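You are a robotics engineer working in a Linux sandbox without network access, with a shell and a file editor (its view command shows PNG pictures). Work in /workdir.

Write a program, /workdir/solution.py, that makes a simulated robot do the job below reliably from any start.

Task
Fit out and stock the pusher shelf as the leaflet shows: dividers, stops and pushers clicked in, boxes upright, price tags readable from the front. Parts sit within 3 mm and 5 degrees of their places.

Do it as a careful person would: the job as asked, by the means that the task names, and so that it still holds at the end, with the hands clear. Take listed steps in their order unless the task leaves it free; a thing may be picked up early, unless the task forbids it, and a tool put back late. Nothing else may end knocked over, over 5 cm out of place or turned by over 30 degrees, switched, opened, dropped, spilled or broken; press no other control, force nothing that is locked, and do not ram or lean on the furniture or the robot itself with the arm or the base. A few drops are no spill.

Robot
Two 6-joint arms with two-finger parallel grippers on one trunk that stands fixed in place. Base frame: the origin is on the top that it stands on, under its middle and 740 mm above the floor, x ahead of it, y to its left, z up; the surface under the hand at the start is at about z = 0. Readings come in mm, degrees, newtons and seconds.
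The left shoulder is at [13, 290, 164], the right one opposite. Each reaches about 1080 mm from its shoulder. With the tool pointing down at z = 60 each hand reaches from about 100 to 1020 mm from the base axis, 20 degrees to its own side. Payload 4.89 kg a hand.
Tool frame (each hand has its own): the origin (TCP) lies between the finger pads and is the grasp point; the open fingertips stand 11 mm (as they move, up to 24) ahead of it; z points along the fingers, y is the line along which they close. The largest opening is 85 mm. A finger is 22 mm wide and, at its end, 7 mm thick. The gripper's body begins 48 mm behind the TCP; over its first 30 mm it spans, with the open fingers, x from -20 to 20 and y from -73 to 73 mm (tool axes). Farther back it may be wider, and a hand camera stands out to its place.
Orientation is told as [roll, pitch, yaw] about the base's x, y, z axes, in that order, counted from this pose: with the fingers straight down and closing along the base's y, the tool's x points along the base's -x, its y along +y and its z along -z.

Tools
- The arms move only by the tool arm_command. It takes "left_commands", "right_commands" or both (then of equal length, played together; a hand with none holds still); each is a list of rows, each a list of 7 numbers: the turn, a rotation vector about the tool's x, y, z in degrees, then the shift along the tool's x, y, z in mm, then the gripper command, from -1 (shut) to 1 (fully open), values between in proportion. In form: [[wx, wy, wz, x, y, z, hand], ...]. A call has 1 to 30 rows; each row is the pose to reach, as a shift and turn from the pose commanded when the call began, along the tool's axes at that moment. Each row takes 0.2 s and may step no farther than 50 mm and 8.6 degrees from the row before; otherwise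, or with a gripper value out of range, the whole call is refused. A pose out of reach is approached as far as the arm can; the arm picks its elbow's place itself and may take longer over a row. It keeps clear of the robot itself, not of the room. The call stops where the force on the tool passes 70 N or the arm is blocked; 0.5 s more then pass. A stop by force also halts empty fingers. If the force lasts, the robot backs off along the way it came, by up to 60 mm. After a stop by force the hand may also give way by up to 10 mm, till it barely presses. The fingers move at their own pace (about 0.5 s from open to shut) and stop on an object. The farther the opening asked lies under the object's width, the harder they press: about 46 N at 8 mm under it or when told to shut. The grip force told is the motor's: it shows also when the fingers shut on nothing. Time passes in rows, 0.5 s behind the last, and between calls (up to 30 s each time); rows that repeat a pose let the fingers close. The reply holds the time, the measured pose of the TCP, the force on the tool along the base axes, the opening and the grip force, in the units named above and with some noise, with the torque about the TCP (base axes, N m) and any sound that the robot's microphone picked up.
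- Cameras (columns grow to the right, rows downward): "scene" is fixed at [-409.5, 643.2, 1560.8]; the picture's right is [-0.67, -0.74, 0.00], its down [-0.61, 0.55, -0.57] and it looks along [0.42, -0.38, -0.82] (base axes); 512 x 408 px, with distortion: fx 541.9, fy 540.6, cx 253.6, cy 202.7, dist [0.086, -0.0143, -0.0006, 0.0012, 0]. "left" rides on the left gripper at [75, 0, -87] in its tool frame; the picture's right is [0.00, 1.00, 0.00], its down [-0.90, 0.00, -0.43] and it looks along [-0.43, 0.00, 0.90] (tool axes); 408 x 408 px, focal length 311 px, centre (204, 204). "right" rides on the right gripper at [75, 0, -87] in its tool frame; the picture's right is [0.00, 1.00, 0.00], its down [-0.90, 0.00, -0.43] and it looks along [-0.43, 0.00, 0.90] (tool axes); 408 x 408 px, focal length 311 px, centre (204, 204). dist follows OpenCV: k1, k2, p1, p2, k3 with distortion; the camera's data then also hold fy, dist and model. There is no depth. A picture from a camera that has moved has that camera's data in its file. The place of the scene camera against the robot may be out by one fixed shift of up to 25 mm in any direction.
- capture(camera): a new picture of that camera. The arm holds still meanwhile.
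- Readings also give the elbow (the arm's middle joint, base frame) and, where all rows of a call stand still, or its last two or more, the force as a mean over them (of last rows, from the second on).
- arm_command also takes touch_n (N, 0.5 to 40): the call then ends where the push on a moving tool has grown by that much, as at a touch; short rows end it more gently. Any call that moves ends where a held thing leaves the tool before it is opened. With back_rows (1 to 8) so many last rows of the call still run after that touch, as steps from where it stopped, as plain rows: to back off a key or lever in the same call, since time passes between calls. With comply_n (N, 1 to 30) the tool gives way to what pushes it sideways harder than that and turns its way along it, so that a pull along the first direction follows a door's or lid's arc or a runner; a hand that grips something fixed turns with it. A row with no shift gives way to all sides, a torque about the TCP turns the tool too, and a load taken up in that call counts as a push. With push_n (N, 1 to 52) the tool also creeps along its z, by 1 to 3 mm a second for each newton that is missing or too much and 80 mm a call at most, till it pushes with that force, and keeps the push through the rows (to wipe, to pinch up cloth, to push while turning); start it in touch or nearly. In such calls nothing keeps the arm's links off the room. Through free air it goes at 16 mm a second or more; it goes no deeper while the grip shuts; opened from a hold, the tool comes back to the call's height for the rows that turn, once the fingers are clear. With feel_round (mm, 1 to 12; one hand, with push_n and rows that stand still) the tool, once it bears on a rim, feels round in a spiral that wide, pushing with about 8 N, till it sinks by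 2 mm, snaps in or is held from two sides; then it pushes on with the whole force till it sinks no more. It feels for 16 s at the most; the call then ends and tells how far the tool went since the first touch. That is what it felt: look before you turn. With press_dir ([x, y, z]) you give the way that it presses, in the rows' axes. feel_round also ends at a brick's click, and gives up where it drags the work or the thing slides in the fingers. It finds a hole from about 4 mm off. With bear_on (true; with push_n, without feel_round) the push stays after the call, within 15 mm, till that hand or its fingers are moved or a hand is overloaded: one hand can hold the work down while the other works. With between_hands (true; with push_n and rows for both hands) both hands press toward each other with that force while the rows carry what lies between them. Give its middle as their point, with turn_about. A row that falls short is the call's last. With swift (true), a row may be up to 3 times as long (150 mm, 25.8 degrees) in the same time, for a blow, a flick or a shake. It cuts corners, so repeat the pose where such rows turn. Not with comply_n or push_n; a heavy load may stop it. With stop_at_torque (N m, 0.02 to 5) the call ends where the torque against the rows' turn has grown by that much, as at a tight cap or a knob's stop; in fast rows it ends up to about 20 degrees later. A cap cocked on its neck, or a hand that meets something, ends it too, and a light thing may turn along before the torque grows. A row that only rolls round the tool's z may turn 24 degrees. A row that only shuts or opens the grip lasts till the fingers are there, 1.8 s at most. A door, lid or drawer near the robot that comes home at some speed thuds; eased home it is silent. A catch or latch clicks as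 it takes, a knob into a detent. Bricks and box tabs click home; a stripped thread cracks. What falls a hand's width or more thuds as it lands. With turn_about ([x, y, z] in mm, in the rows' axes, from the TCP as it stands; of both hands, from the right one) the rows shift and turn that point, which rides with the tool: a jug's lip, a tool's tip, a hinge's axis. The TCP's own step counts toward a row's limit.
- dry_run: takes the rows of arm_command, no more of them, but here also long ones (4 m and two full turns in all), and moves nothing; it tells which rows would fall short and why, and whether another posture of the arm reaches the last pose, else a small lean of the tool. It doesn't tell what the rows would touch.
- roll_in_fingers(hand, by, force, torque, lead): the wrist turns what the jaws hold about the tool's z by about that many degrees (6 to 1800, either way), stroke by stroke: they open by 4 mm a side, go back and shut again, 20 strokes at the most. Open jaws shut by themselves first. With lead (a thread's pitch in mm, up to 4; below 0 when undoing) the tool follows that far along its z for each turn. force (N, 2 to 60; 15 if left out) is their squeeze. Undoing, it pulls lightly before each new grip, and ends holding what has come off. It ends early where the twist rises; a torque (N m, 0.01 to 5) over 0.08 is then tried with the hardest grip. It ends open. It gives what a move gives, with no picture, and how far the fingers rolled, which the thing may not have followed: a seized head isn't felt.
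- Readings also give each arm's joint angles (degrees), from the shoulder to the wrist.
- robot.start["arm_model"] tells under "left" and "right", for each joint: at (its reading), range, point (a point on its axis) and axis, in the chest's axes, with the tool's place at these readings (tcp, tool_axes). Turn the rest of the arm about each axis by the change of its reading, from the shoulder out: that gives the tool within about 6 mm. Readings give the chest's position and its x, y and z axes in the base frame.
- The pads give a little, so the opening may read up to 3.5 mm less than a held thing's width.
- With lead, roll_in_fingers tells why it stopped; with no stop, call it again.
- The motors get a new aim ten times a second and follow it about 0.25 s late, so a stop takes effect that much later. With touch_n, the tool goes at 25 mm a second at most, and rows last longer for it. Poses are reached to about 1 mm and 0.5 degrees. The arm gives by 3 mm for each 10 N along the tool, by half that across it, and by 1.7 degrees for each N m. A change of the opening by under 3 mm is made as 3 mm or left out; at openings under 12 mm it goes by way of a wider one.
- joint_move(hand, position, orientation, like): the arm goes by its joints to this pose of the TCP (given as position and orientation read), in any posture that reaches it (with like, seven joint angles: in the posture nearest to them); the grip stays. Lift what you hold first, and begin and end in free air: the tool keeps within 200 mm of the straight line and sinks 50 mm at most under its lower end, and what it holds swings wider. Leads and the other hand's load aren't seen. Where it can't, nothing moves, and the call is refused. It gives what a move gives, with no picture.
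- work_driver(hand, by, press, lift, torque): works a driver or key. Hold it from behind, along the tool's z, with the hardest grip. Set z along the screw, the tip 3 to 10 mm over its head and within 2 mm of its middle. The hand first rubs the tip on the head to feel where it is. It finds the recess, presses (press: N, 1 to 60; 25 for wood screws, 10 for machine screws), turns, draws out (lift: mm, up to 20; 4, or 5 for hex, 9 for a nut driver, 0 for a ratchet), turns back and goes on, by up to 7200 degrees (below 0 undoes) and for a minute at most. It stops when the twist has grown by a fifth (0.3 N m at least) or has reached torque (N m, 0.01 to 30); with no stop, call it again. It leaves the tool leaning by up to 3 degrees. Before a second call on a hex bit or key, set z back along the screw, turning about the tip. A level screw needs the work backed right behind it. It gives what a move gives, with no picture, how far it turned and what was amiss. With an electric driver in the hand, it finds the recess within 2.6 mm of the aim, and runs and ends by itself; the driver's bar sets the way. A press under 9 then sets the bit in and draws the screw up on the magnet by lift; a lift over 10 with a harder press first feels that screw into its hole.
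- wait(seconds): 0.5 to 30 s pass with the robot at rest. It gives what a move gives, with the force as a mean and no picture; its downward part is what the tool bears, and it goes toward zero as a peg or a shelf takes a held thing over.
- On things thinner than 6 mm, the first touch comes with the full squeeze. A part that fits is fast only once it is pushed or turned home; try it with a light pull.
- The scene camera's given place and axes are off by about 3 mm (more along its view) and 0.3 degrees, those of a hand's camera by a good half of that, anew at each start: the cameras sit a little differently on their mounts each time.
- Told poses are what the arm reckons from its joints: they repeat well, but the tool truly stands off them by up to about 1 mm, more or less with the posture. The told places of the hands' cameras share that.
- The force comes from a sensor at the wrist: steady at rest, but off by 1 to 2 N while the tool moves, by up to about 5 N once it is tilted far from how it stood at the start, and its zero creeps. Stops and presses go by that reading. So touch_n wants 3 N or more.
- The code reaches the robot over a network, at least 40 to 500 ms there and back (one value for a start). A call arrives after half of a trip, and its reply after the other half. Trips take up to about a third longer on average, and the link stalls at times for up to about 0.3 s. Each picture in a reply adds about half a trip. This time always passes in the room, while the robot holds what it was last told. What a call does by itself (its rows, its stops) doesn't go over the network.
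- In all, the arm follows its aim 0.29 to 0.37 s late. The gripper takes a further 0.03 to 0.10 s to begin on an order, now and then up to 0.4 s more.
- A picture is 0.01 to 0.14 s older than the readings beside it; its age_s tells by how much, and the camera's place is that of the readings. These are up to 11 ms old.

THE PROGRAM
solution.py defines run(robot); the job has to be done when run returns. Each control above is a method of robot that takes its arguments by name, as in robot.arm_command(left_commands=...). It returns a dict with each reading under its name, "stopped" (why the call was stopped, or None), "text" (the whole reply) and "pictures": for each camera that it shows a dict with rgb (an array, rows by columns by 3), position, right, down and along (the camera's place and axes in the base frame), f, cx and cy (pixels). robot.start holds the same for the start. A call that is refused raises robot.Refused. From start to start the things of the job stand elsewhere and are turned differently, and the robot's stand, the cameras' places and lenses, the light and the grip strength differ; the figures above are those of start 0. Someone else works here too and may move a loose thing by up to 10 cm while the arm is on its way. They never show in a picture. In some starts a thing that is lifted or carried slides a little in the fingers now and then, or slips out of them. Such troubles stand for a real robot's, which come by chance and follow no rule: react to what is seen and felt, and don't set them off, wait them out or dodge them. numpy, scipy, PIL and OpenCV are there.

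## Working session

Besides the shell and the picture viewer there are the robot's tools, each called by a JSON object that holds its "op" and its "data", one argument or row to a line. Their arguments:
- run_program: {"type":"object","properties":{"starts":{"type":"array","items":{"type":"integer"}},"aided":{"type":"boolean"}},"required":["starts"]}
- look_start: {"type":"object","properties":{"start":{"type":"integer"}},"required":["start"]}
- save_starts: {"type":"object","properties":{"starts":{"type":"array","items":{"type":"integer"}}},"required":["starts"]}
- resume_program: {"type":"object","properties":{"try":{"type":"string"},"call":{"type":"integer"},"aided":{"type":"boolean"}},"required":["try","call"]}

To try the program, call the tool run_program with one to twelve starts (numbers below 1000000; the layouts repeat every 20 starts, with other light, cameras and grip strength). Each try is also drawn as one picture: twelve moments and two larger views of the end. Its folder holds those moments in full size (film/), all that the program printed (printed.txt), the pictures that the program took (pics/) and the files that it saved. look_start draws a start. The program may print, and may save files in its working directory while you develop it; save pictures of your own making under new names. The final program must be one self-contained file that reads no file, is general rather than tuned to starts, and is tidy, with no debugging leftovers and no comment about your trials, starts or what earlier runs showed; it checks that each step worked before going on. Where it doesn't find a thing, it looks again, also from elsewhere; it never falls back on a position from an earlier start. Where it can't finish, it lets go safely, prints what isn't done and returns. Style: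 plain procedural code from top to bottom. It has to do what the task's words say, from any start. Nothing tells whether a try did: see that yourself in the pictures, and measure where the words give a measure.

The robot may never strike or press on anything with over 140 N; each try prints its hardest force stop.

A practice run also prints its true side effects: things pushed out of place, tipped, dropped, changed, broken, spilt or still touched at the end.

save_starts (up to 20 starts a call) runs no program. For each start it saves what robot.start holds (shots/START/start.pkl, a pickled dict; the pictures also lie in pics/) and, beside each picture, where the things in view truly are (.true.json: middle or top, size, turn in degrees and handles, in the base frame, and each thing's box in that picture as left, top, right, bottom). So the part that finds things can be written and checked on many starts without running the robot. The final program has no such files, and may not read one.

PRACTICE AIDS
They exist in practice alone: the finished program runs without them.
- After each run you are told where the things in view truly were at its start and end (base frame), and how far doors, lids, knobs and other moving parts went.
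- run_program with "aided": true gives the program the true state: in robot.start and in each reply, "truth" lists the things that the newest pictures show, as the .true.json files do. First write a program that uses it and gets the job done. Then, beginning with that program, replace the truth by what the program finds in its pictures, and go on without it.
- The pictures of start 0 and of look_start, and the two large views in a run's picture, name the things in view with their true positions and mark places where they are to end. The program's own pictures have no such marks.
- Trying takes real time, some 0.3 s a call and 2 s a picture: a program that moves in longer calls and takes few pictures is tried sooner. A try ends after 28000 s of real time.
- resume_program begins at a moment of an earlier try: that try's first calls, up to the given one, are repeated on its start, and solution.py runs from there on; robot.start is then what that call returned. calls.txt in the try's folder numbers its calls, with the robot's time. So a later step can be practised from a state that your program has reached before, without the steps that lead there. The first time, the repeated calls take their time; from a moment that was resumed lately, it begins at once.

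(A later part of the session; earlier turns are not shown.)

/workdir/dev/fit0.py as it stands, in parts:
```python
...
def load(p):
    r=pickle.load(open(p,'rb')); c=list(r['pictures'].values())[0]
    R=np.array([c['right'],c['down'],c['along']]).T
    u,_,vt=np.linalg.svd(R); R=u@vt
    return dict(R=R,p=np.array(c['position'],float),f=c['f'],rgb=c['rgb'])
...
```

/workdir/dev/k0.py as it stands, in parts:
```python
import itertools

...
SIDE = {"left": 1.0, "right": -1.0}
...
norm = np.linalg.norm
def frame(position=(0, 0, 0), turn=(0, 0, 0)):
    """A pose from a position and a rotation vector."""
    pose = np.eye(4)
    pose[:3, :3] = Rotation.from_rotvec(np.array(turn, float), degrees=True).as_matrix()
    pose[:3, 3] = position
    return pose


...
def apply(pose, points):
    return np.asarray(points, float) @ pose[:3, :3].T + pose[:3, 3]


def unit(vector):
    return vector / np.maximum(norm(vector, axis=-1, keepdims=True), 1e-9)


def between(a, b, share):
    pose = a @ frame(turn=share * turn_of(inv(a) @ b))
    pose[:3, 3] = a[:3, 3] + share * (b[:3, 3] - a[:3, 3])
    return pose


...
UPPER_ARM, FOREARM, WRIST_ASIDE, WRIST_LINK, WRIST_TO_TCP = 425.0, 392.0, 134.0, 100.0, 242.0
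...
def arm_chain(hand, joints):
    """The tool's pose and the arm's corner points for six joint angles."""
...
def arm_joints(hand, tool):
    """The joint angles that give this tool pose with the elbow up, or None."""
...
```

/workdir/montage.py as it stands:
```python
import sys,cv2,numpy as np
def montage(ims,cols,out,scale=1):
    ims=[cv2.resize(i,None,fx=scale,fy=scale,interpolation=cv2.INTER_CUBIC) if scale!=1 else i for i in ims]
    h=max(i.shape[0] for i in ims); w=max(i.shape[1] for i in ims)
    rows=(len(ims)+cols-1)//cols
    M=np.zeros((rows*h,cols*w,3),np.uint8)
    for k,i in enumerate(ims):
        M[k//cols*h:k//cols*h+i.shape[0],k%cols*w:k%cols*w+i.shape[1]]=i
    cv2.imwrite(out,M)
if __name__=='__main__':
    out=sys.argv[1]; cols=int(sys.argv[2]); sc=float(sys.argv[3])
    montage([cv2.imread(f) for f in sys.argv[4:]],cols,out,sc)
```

View /workdir/view/a.png

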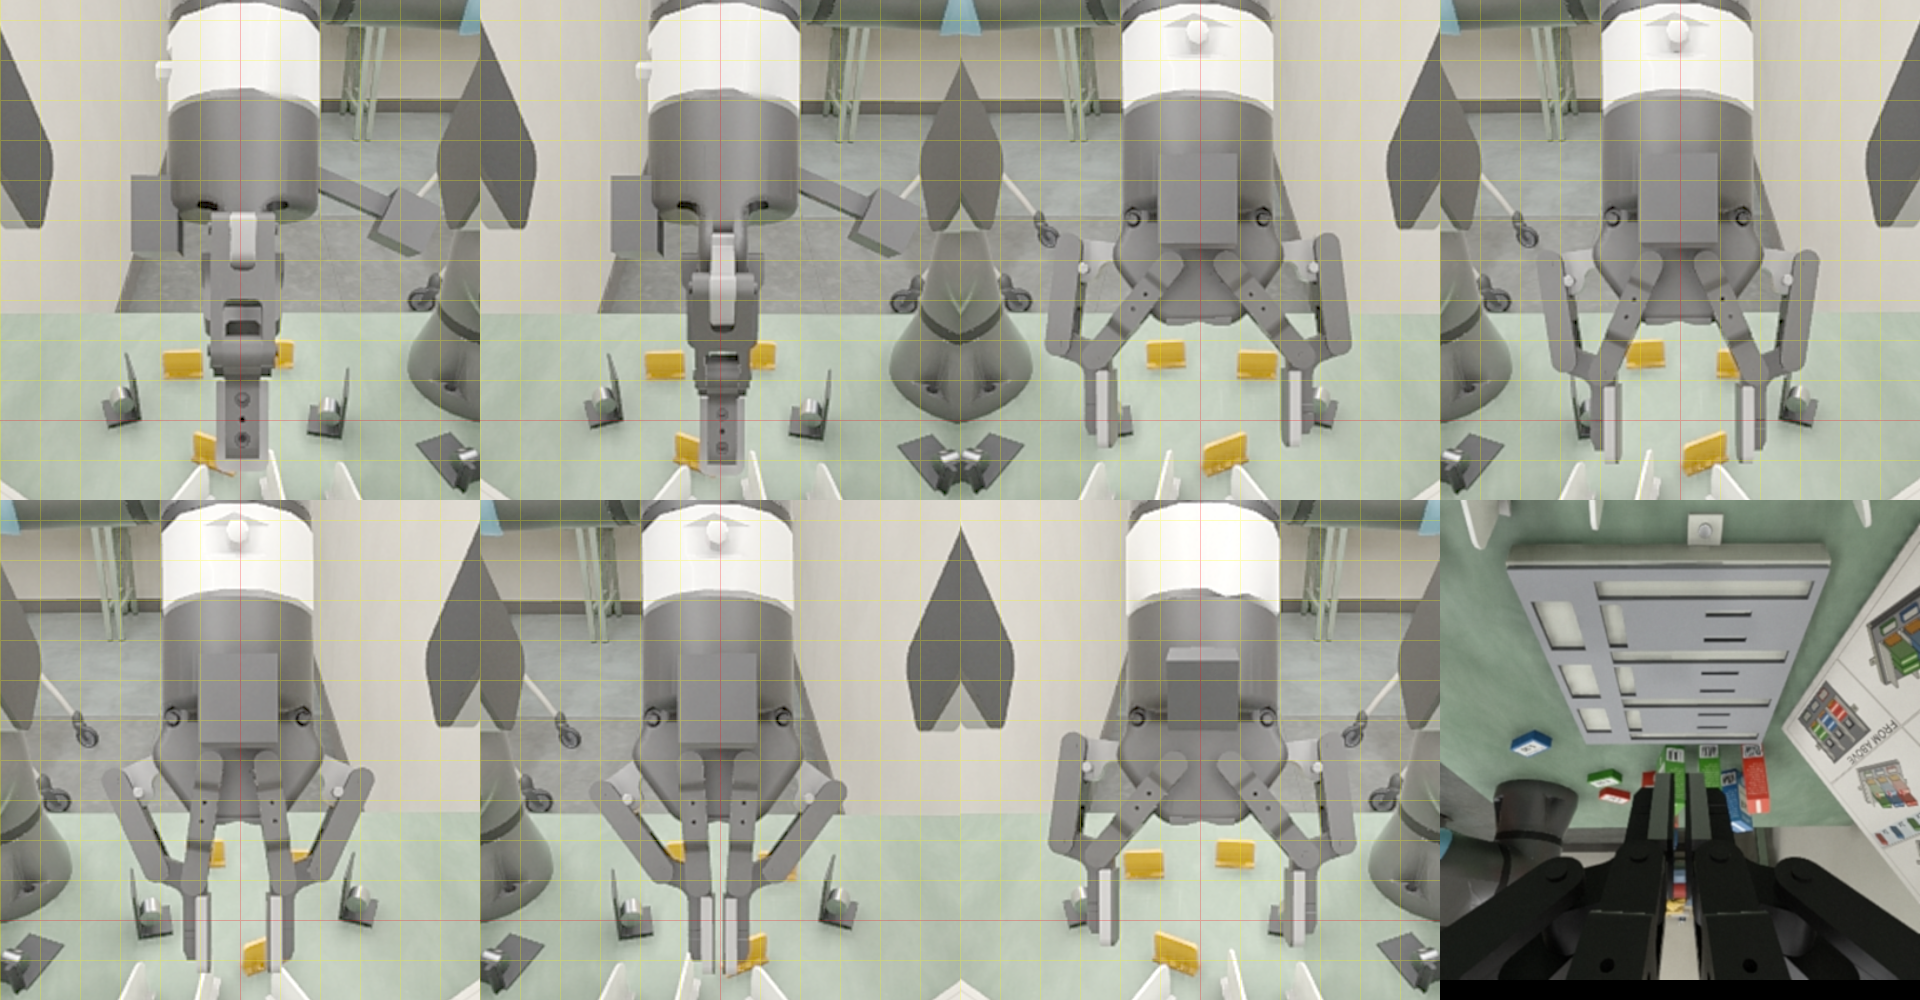

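```bash
cd /workdir; mkdir -p src; cp dev/k0.py src/a_geometry.py; cat > src/b_shapes.py <<'E'


# ---------------------------------------------------------------- shapes

def solid(corners):
    """A convex body: its corners, its face planes and its sharp edges."""
    corners = np.array(corners, float)
    hull = ConvexHull(corners)
    edges = []
    for face, others in enumerate(hull.neighbors):
        for other in others[others > face]:
            if hull.equations[face, :3] @ hull.equations[other, :3] < 0.999:
                ends = corners[np.intersect1d(hull.simplices[face], hull.simplices[other])]
                edges.append([*ends, hull.equations[face, :3], hull.equations[other, :3]])
    return {"corners": corners, "planes": np.unique(hull.equations.round(4) + 0.0, axis=0), "edges": np.array(edges),
            "faces": corners[hull.simplices]}


def block(xs, ys, zs):
    return solid(list(itertools.product(xs, ys, zs)))


def prism(outline, axis, ends):
    return solid([np.insert(np.array(point, float), axis, end) for point in outline for end in ends])


def ring(centre, radius, count=12):
    angles = np.arange(count) * 2 * np.pi / count
    return np.column_stack([np.cos(angles), np.sin(angles)]) * radius + centre


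def blade(half, low, high, radius):
    """The outline of a plate whose upper corners are rounded."""
    arc = ring((half - radius, high - radius), radius, 16)[:5]
    return [(side * x, z) for x, z in [(half, low), *arc] for side in (-1, 1)]


def skin(solids, step):
    """Points that cover the surfaces of these bodies, about one step apart."""
    points = []
    for a, b, c in np.concatenate([body["faces"] for body in solids]):
        count = int(max(norm(b - a), norm(c - a), norm(c - b)) / step * 1.5) + 1
        i, j = np.triu_indices(count + 1)
        points.append(a + np.outer(i / count, b - a) + np.outer(1 - j / count, c - a))
    points = np.concatenate(points)
    return points[np.unique(np.round(points / step), axis=0, return_index=True)[1]]


def depth_in(solids, points):
    """How deep each point lies in the bodies; outside, about minus its distance."""
    return -np.min([(points @ body["planes"][:, :3].T + body["planes"][:, 3]).max(-1) for body in solids], axis=0)


def outline_marks(solids, step):
    """Points along the sharp edges, each with the edge's direction and the normals of its two faces."""
    marks = []
    for start, end, first, second in np.concatenate([body["edges"] for body in solids]):
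        count = max(1, round(norm(end - start) / step))
        marks += [[start + (end - start) * (k + 0.5) / count, unit(end - start), first, second] for k in range(count)]
    return np.array(marks)


def fingertip(opening):
    """The finger's knuckle (y, z) and the z of its tip in the tool frame."""
    y = opening / 2 + 7.5
    z = np.sqrt(57.5 ** 2 - (y - 13.2) ** 2) - 77.5
    return np.array([y, z]), z + 44.5


@functools.cache
def hand_shape(opening):
    """The bodies of a hand in its tool frame, and points on them."""
    knuckle, tip = fingertip(opening)
    swing = 0.695 - np.arcsin((knuckle[0] - 13.2) / 57.5)
    heel, crank = knuckle + (18, -6.5), np.array([30.6 + 32 * np.cos(swing), 32 * np.sin(swing) - 84])
    pad = opening / 2
    fingers, links = [], []
    for side in ((1, 1), (-1, 1)):
        fingers += [block((-11, 11), (side[0] * pad, side[0] * (pad + 7.5)), (tip - 38, tip)),
                    block((-8.5, 8.5), (side[0] * (pad + 7), side[0] * (pad + 13.5)), (knuckle[1], tip - 5))]
        for a, b, half in ((knuckle, heel, 14), (knuckle, (13.2, -77.5), 19.5), (heel, crank, 14), (crank, (30.6, -84), 6)):
            links.append(prism(np.vstack([ring(a, 6.8, 8), ring(b, 6.8, 8)]) * side, 0, (-half, half)))
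    body = [prism([(-16, -48), (16, -48), (-43, -80), (43, -80), (-36, -102), (36, -102)], 0, (-16, 16)),
            prism(ring((0, 0), 39), 2, (-100, -200)), block((-56, -30), (-17, 17), (-123, -82)),
            prism([(36, -126), (36, -114), (64, -93), (89, -82), (99, -107)], 1, (-16, 16))]
    return {"solids": fingers + links + body, "seen": fingers + links + body[:1],
            "points": np.vstack([skin(fingers, 3), skin(links, 5), skin(body, 7)])}


def arm_capsules(hand, joints):
    """An arm as capsules (start, end, radius), from its base to the gripper's body."""
    base, upper, fore, wrist, head, tool = arm_chain(hand, joints)
    inward = -SIDE[hand] * base[:3, 1]
    shoulder, elbow = base[:3, 3], fore[:3, 3]
    return [(shoulder * (1, 1, 0), shoulder, 68), (shoulder, shoulder + 138 * inward, 62),
            (shoulder + 138 * inward, elbow + 138 * inward, 54), (elbow + 138 * inward, elbow, 60),
            (elbow, wrist[:3, 3] - WRIST_ASIDE * inward, 42), (wrist[:3, 3] - (WRIST_ASIDE + 15) * inward, wrist[:3, 3], 42),
            (apply(wrist, (-20, 0, 0)), head[:3, 3], 42), (apply(tool, (0, 0, -265)), apply(tool, (0, 0, -100)), 42)]


POST = (np.array([0.0, 0.0, 0.0]), np.array([0.0, 0.0, 150.0]), 50)


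def room_to(capsules, points):
    """The smallest distance from the points to the capsules."""
    room = np.inf
    for start, end, radius in capsules:
        share = np.clip((points - start) @ (end - start) / ((end - start) @ (end - start)), 0, 1)
        room = min(room, norm(points - start - np.outer(share, end - start), axis=1).min() - radius)
    return room
E
sed -i 's/^import itertools/import functools\nimport itertools/' src/a_geometry.py
cat > dev/t6.py <<'E'
import pickle,re,time
exec(open('src/a_geometry.py').read()+open('src/b_shapes.py').read())
t=time.time(); H=hand_shape(85); print(len(H['points']),time.time()-t)
D=[d for d in pickle.load(open('runs/009_start1/dry.pkl','rb')) if d]
def cl(T):
    q=arm_joints('left',T)
    if q is None: return None
    C=arm_capsules('left',q); P=apply(T,H['points'][::7])
    out=[room_to([c],P) for c in C[:3]]
    for c in C[5:]:
        pts=np.linspace(c[0],c[1],8); out.append(room_to(C[:3],pts)-c[2])
    return np.array(out),q
ok=[];bad=[]
for T,F,n,tx in D:
    if 'every row' in tx: ok.append(min((cl(between(F,T,s)) for s in(.6,.8,1) if cl(between(F,T,s))),key=lambda v:v[0].min()))
    else:
        m=re.match(r'.*short: row (\d+) \(row \d+: (.*?); short by ([\d.]+) mm and ([\d.]+)',tx)
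        if m and int(m[1])==n:
            s=1-float(m[3])/160; c=cl(between(F,T,s))
            if c: bad.append((c[0],c[1],float(m[3]),float(m[4])))
print('ok',np.sort([o[0].min() for o in ok])[:40].round())
print('bad',np.sort([b[0].min() for b in bad]).round())
for b in sorted(bad,key=lambda b:-b[0].min())[:25]: print(b[0].round(),b[1].round(),b[2:])
for b in sorted(ok,key=lambda b:b[0].min())[:8]: print('ok',b[0].round(),b[1].round())
E
python3 dev/t6.py
```

```text
3921 0.05571269989013672
ok [19. 21. 22. 22. 22. 23. 24. 24. 25. 26. 26. 26. 27. 27. 27. 28. 28. 28.
 29. 30. 31. 32. 32. 32. 32. 32. 33. 33. 33. 34. 34. 36. 36. 36. 36. 36.
 37. 37. 37. 37.]
bad [  2.   5.   8.  10.  16.  16.  18.  21.  21.  21.  22.  22.  22.  22.
  22.  23.  23.  23.  23.  23.  23.  24.  24.  24.  24.  24.  24.  24.
  24.  24.  24.  25.  25.  25.  25.  25.  25.  25.  25.  25.  25.  25.
  25.  25.  25.  25.  26.  26.  26.  26.  26.  26.  26.  26.  26.  26.
  26.  26.  26.  26.  26.  26.  26.  27.  27.  27.  27.  27.  27.  27.
  27.  27.  27.  27.  27.  27.  27.  27.  27.  27.  27.  27.  27.  27.
  28.  28.  28.  28.  28.  28.  28.  28.  28.  28.  28.  28.  28.  28.
  29.  29.  29.  29.  29.  29.  29.  29.  30.  30.  30.  30.  30.  30.
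  30.  31.  31.  31.  31.  31.  32.  32.  32.  32.  32.  32.  32.  32.
  32.  32.  33.  33.  33.  33.  33.  33.  35.  35.  35.  36.  37. 139.]
[238. 210. 218. 159. 139. 229.] [ 70.  -9. 139. 131.  90. 132.] (135.0, 0.0)
[ 37.  58.  85. 101.  87.  92.] [-29. -13. 150. 105. 123. 140.] (28.0, 0.0)
[36. 52. 92. 76. 61. 85.] [ 54. -17. 154. 113. 129. 126.] (11.0, 0.0)
[80. 38. 47. 47. 35. 48.] [-18. -48. 158. 110.  90. 152.] (35.0, 0.0)
[63. 39. 47. 47. 35. 50.] [   5.  -47.  158.  111.   90. -156.] (6.0, 0.0)
[ 35.  59. 105.  80.  65.  86.] [  6.  -6. 153. 113. 136. 134.] (20.0, 0.0)
[56. 33. 41. 57. 45. 42.] [ -82.  -52.  157.  105.   90. -155.] (29.0, 0.0)
[78. 33. 41. 44. 33. 44.] [-123.  -28.  159.  108.   74.   32.] (24.0, 0.0)
[72. 51. 66. 46. 33. 65.] [ -98.  -41.  158.  117.   90. -136.] (15.0, 0.0)
[83. 37. 45. 46. 33. 63.] [-61. -42. 158. 117.  90.  89.] (14.0, 0.0)
[51. 33. 57. 46. 33. 62.] [-32. -42. 158. 116.  90. -46.] (53.0, 0.0)
[91. 52. 62. 46. 33. 65.] [-26. -41. 159. 117.  90. 154.] (64.0, 0.0)
[60. 47. 73. 46. 32. 72.] [-53. -45. 158. 120. 103.  63.] (43.0, 0.0)
[107.  45.  53.  46.  32.  71.] [-102.  -41.  158.  119.   75.  -87.] (5.0, 0.0)
[34. 32. 60. 64. 50. 64.] [-36. -33. 156. 110. 117. 117.] (45.0, 0.0)
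[91. 55. 65. 46. 32. 64.] [ -4. -41. 159. 117.  90. 143.] (56.0, 0.0)
[32. 51. 90. 73. 58. 82.] [ 38. -16. 154. 113. 129. 127.] (41.0, 0.0)
[92. 42. 50. 45. 32. 67.] [-28. -40. 159. 119.  90.  96.] (61.0, 0.0)
[54. 32. 40. 60. 48. 41.] [ -59.  -52.  156.  104.   90. -154.] (6.0, 0.0)
[52. 32. 41. 62. 51. 41.] [   1.  -53.  156.  103.   90. -149.] (30.0, 0.0)
[68. 59. 82. 46. 32. 80.] [   5.  -43.  158.  124.  103. -124.] (56.0, 0.0)
[81. 50. 60. 46. 32. 74.] [ -45.  -37.  159.  121.   90. -114.] (23.0, 0.0)
[131.  56.  64.  46.  31.  80.] [-49. -37. 159. 123.  75.  96.] (24.0, 0.0)
[69. 31. 42. 45. 34. 42.] [ -43.  -39.  159.  108.   81. -143.] (36.0, 0.0)
[107.  53.  61.  45.  31.  78.] [-21. -35. 159. 123.  90. 108.] (13.0, 0.0)
ok [22. 19. 50. 53. 40. 52.] [-26. -42. 158. 110. 117. -76.]
ok [46. 21. 46. 89. 76. 60.] [-27. -37. 152. 101.  97. -26.]
ok [ 67. 101. 145.  39.  22. 108.] [ -7.   9. 159. 152. 143. 110.]
ok [58. 22. 35. 52. 41. 46.] [   9.  -50.  158.  108.   90. -122.]
ok [42. 22. 50. 81. 68. 60.] [ -1. -37. 153. 104.  98. -30.]
ok [ 60.  23.  38. 110.  98.  60.] [ 45. -28. 148.  93.  96. -12.]
ok [ 56.  95. 140.  41.  24.  99.] [ 45.   8. 159. 146. 142. 116.]
ok [79. 24. 32. 86. 72. 73.] [-80. -31. 152. 107.  90.  -1.]
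```

```bash
cd /workdir; cat > dev/t7.py <<'E'
import pickle,sys; sys.path.insert(0,'.')
exec(open('src/a_geometry.py').read()+open('src/b_shapes.py').read())
from montage import montage
out=[]
for s,idx in ((16,(4,7,8,12,14)),(17,(4,7,8,12,15)),(5,(4,6,8,13,15))):
    P=pickle.load(open(f'data/survey{s}.pkl','rb')); r1=[];r2=[]
    for i in idx:
        h,c,r=P[i]
        tb=np.median(np.vstack([np.log(p['rgb'][40:240:4,::4].reshape(-1,3)+8.) for hh,p,_ in P[4:9]+P[12:] if hh==h]),0)
        D=pickle.load(open('data/px.pkl','rb')); t2=np.median(np.log(D[s,h]['table']+8),0)
        l=np.log(cv2.GaussianBlur(c['rgb'].astype('f4'),(0,0),.8)+8)-t2
        a,b,L=l[...,0]-l[...,1],l[...,2]-l[...,1],l[...,1]
        t=(a*.11+b*.12)/(.11**2+.12**2)
        r1.append(np.dstack([np.clip(t*120+60,0,255)]*3).astype('u1')[::-1,::-1]); r2.append(np.dstack([np.clip(L*120+160,0,255)]*3).astype('u1')[::-1,::-1])
    out+=r1+r2 if s!=5 else r1
montage(out,5,'view/a.png',.95)
E
python3 dev/t7.py
```

```text
(no output)
```

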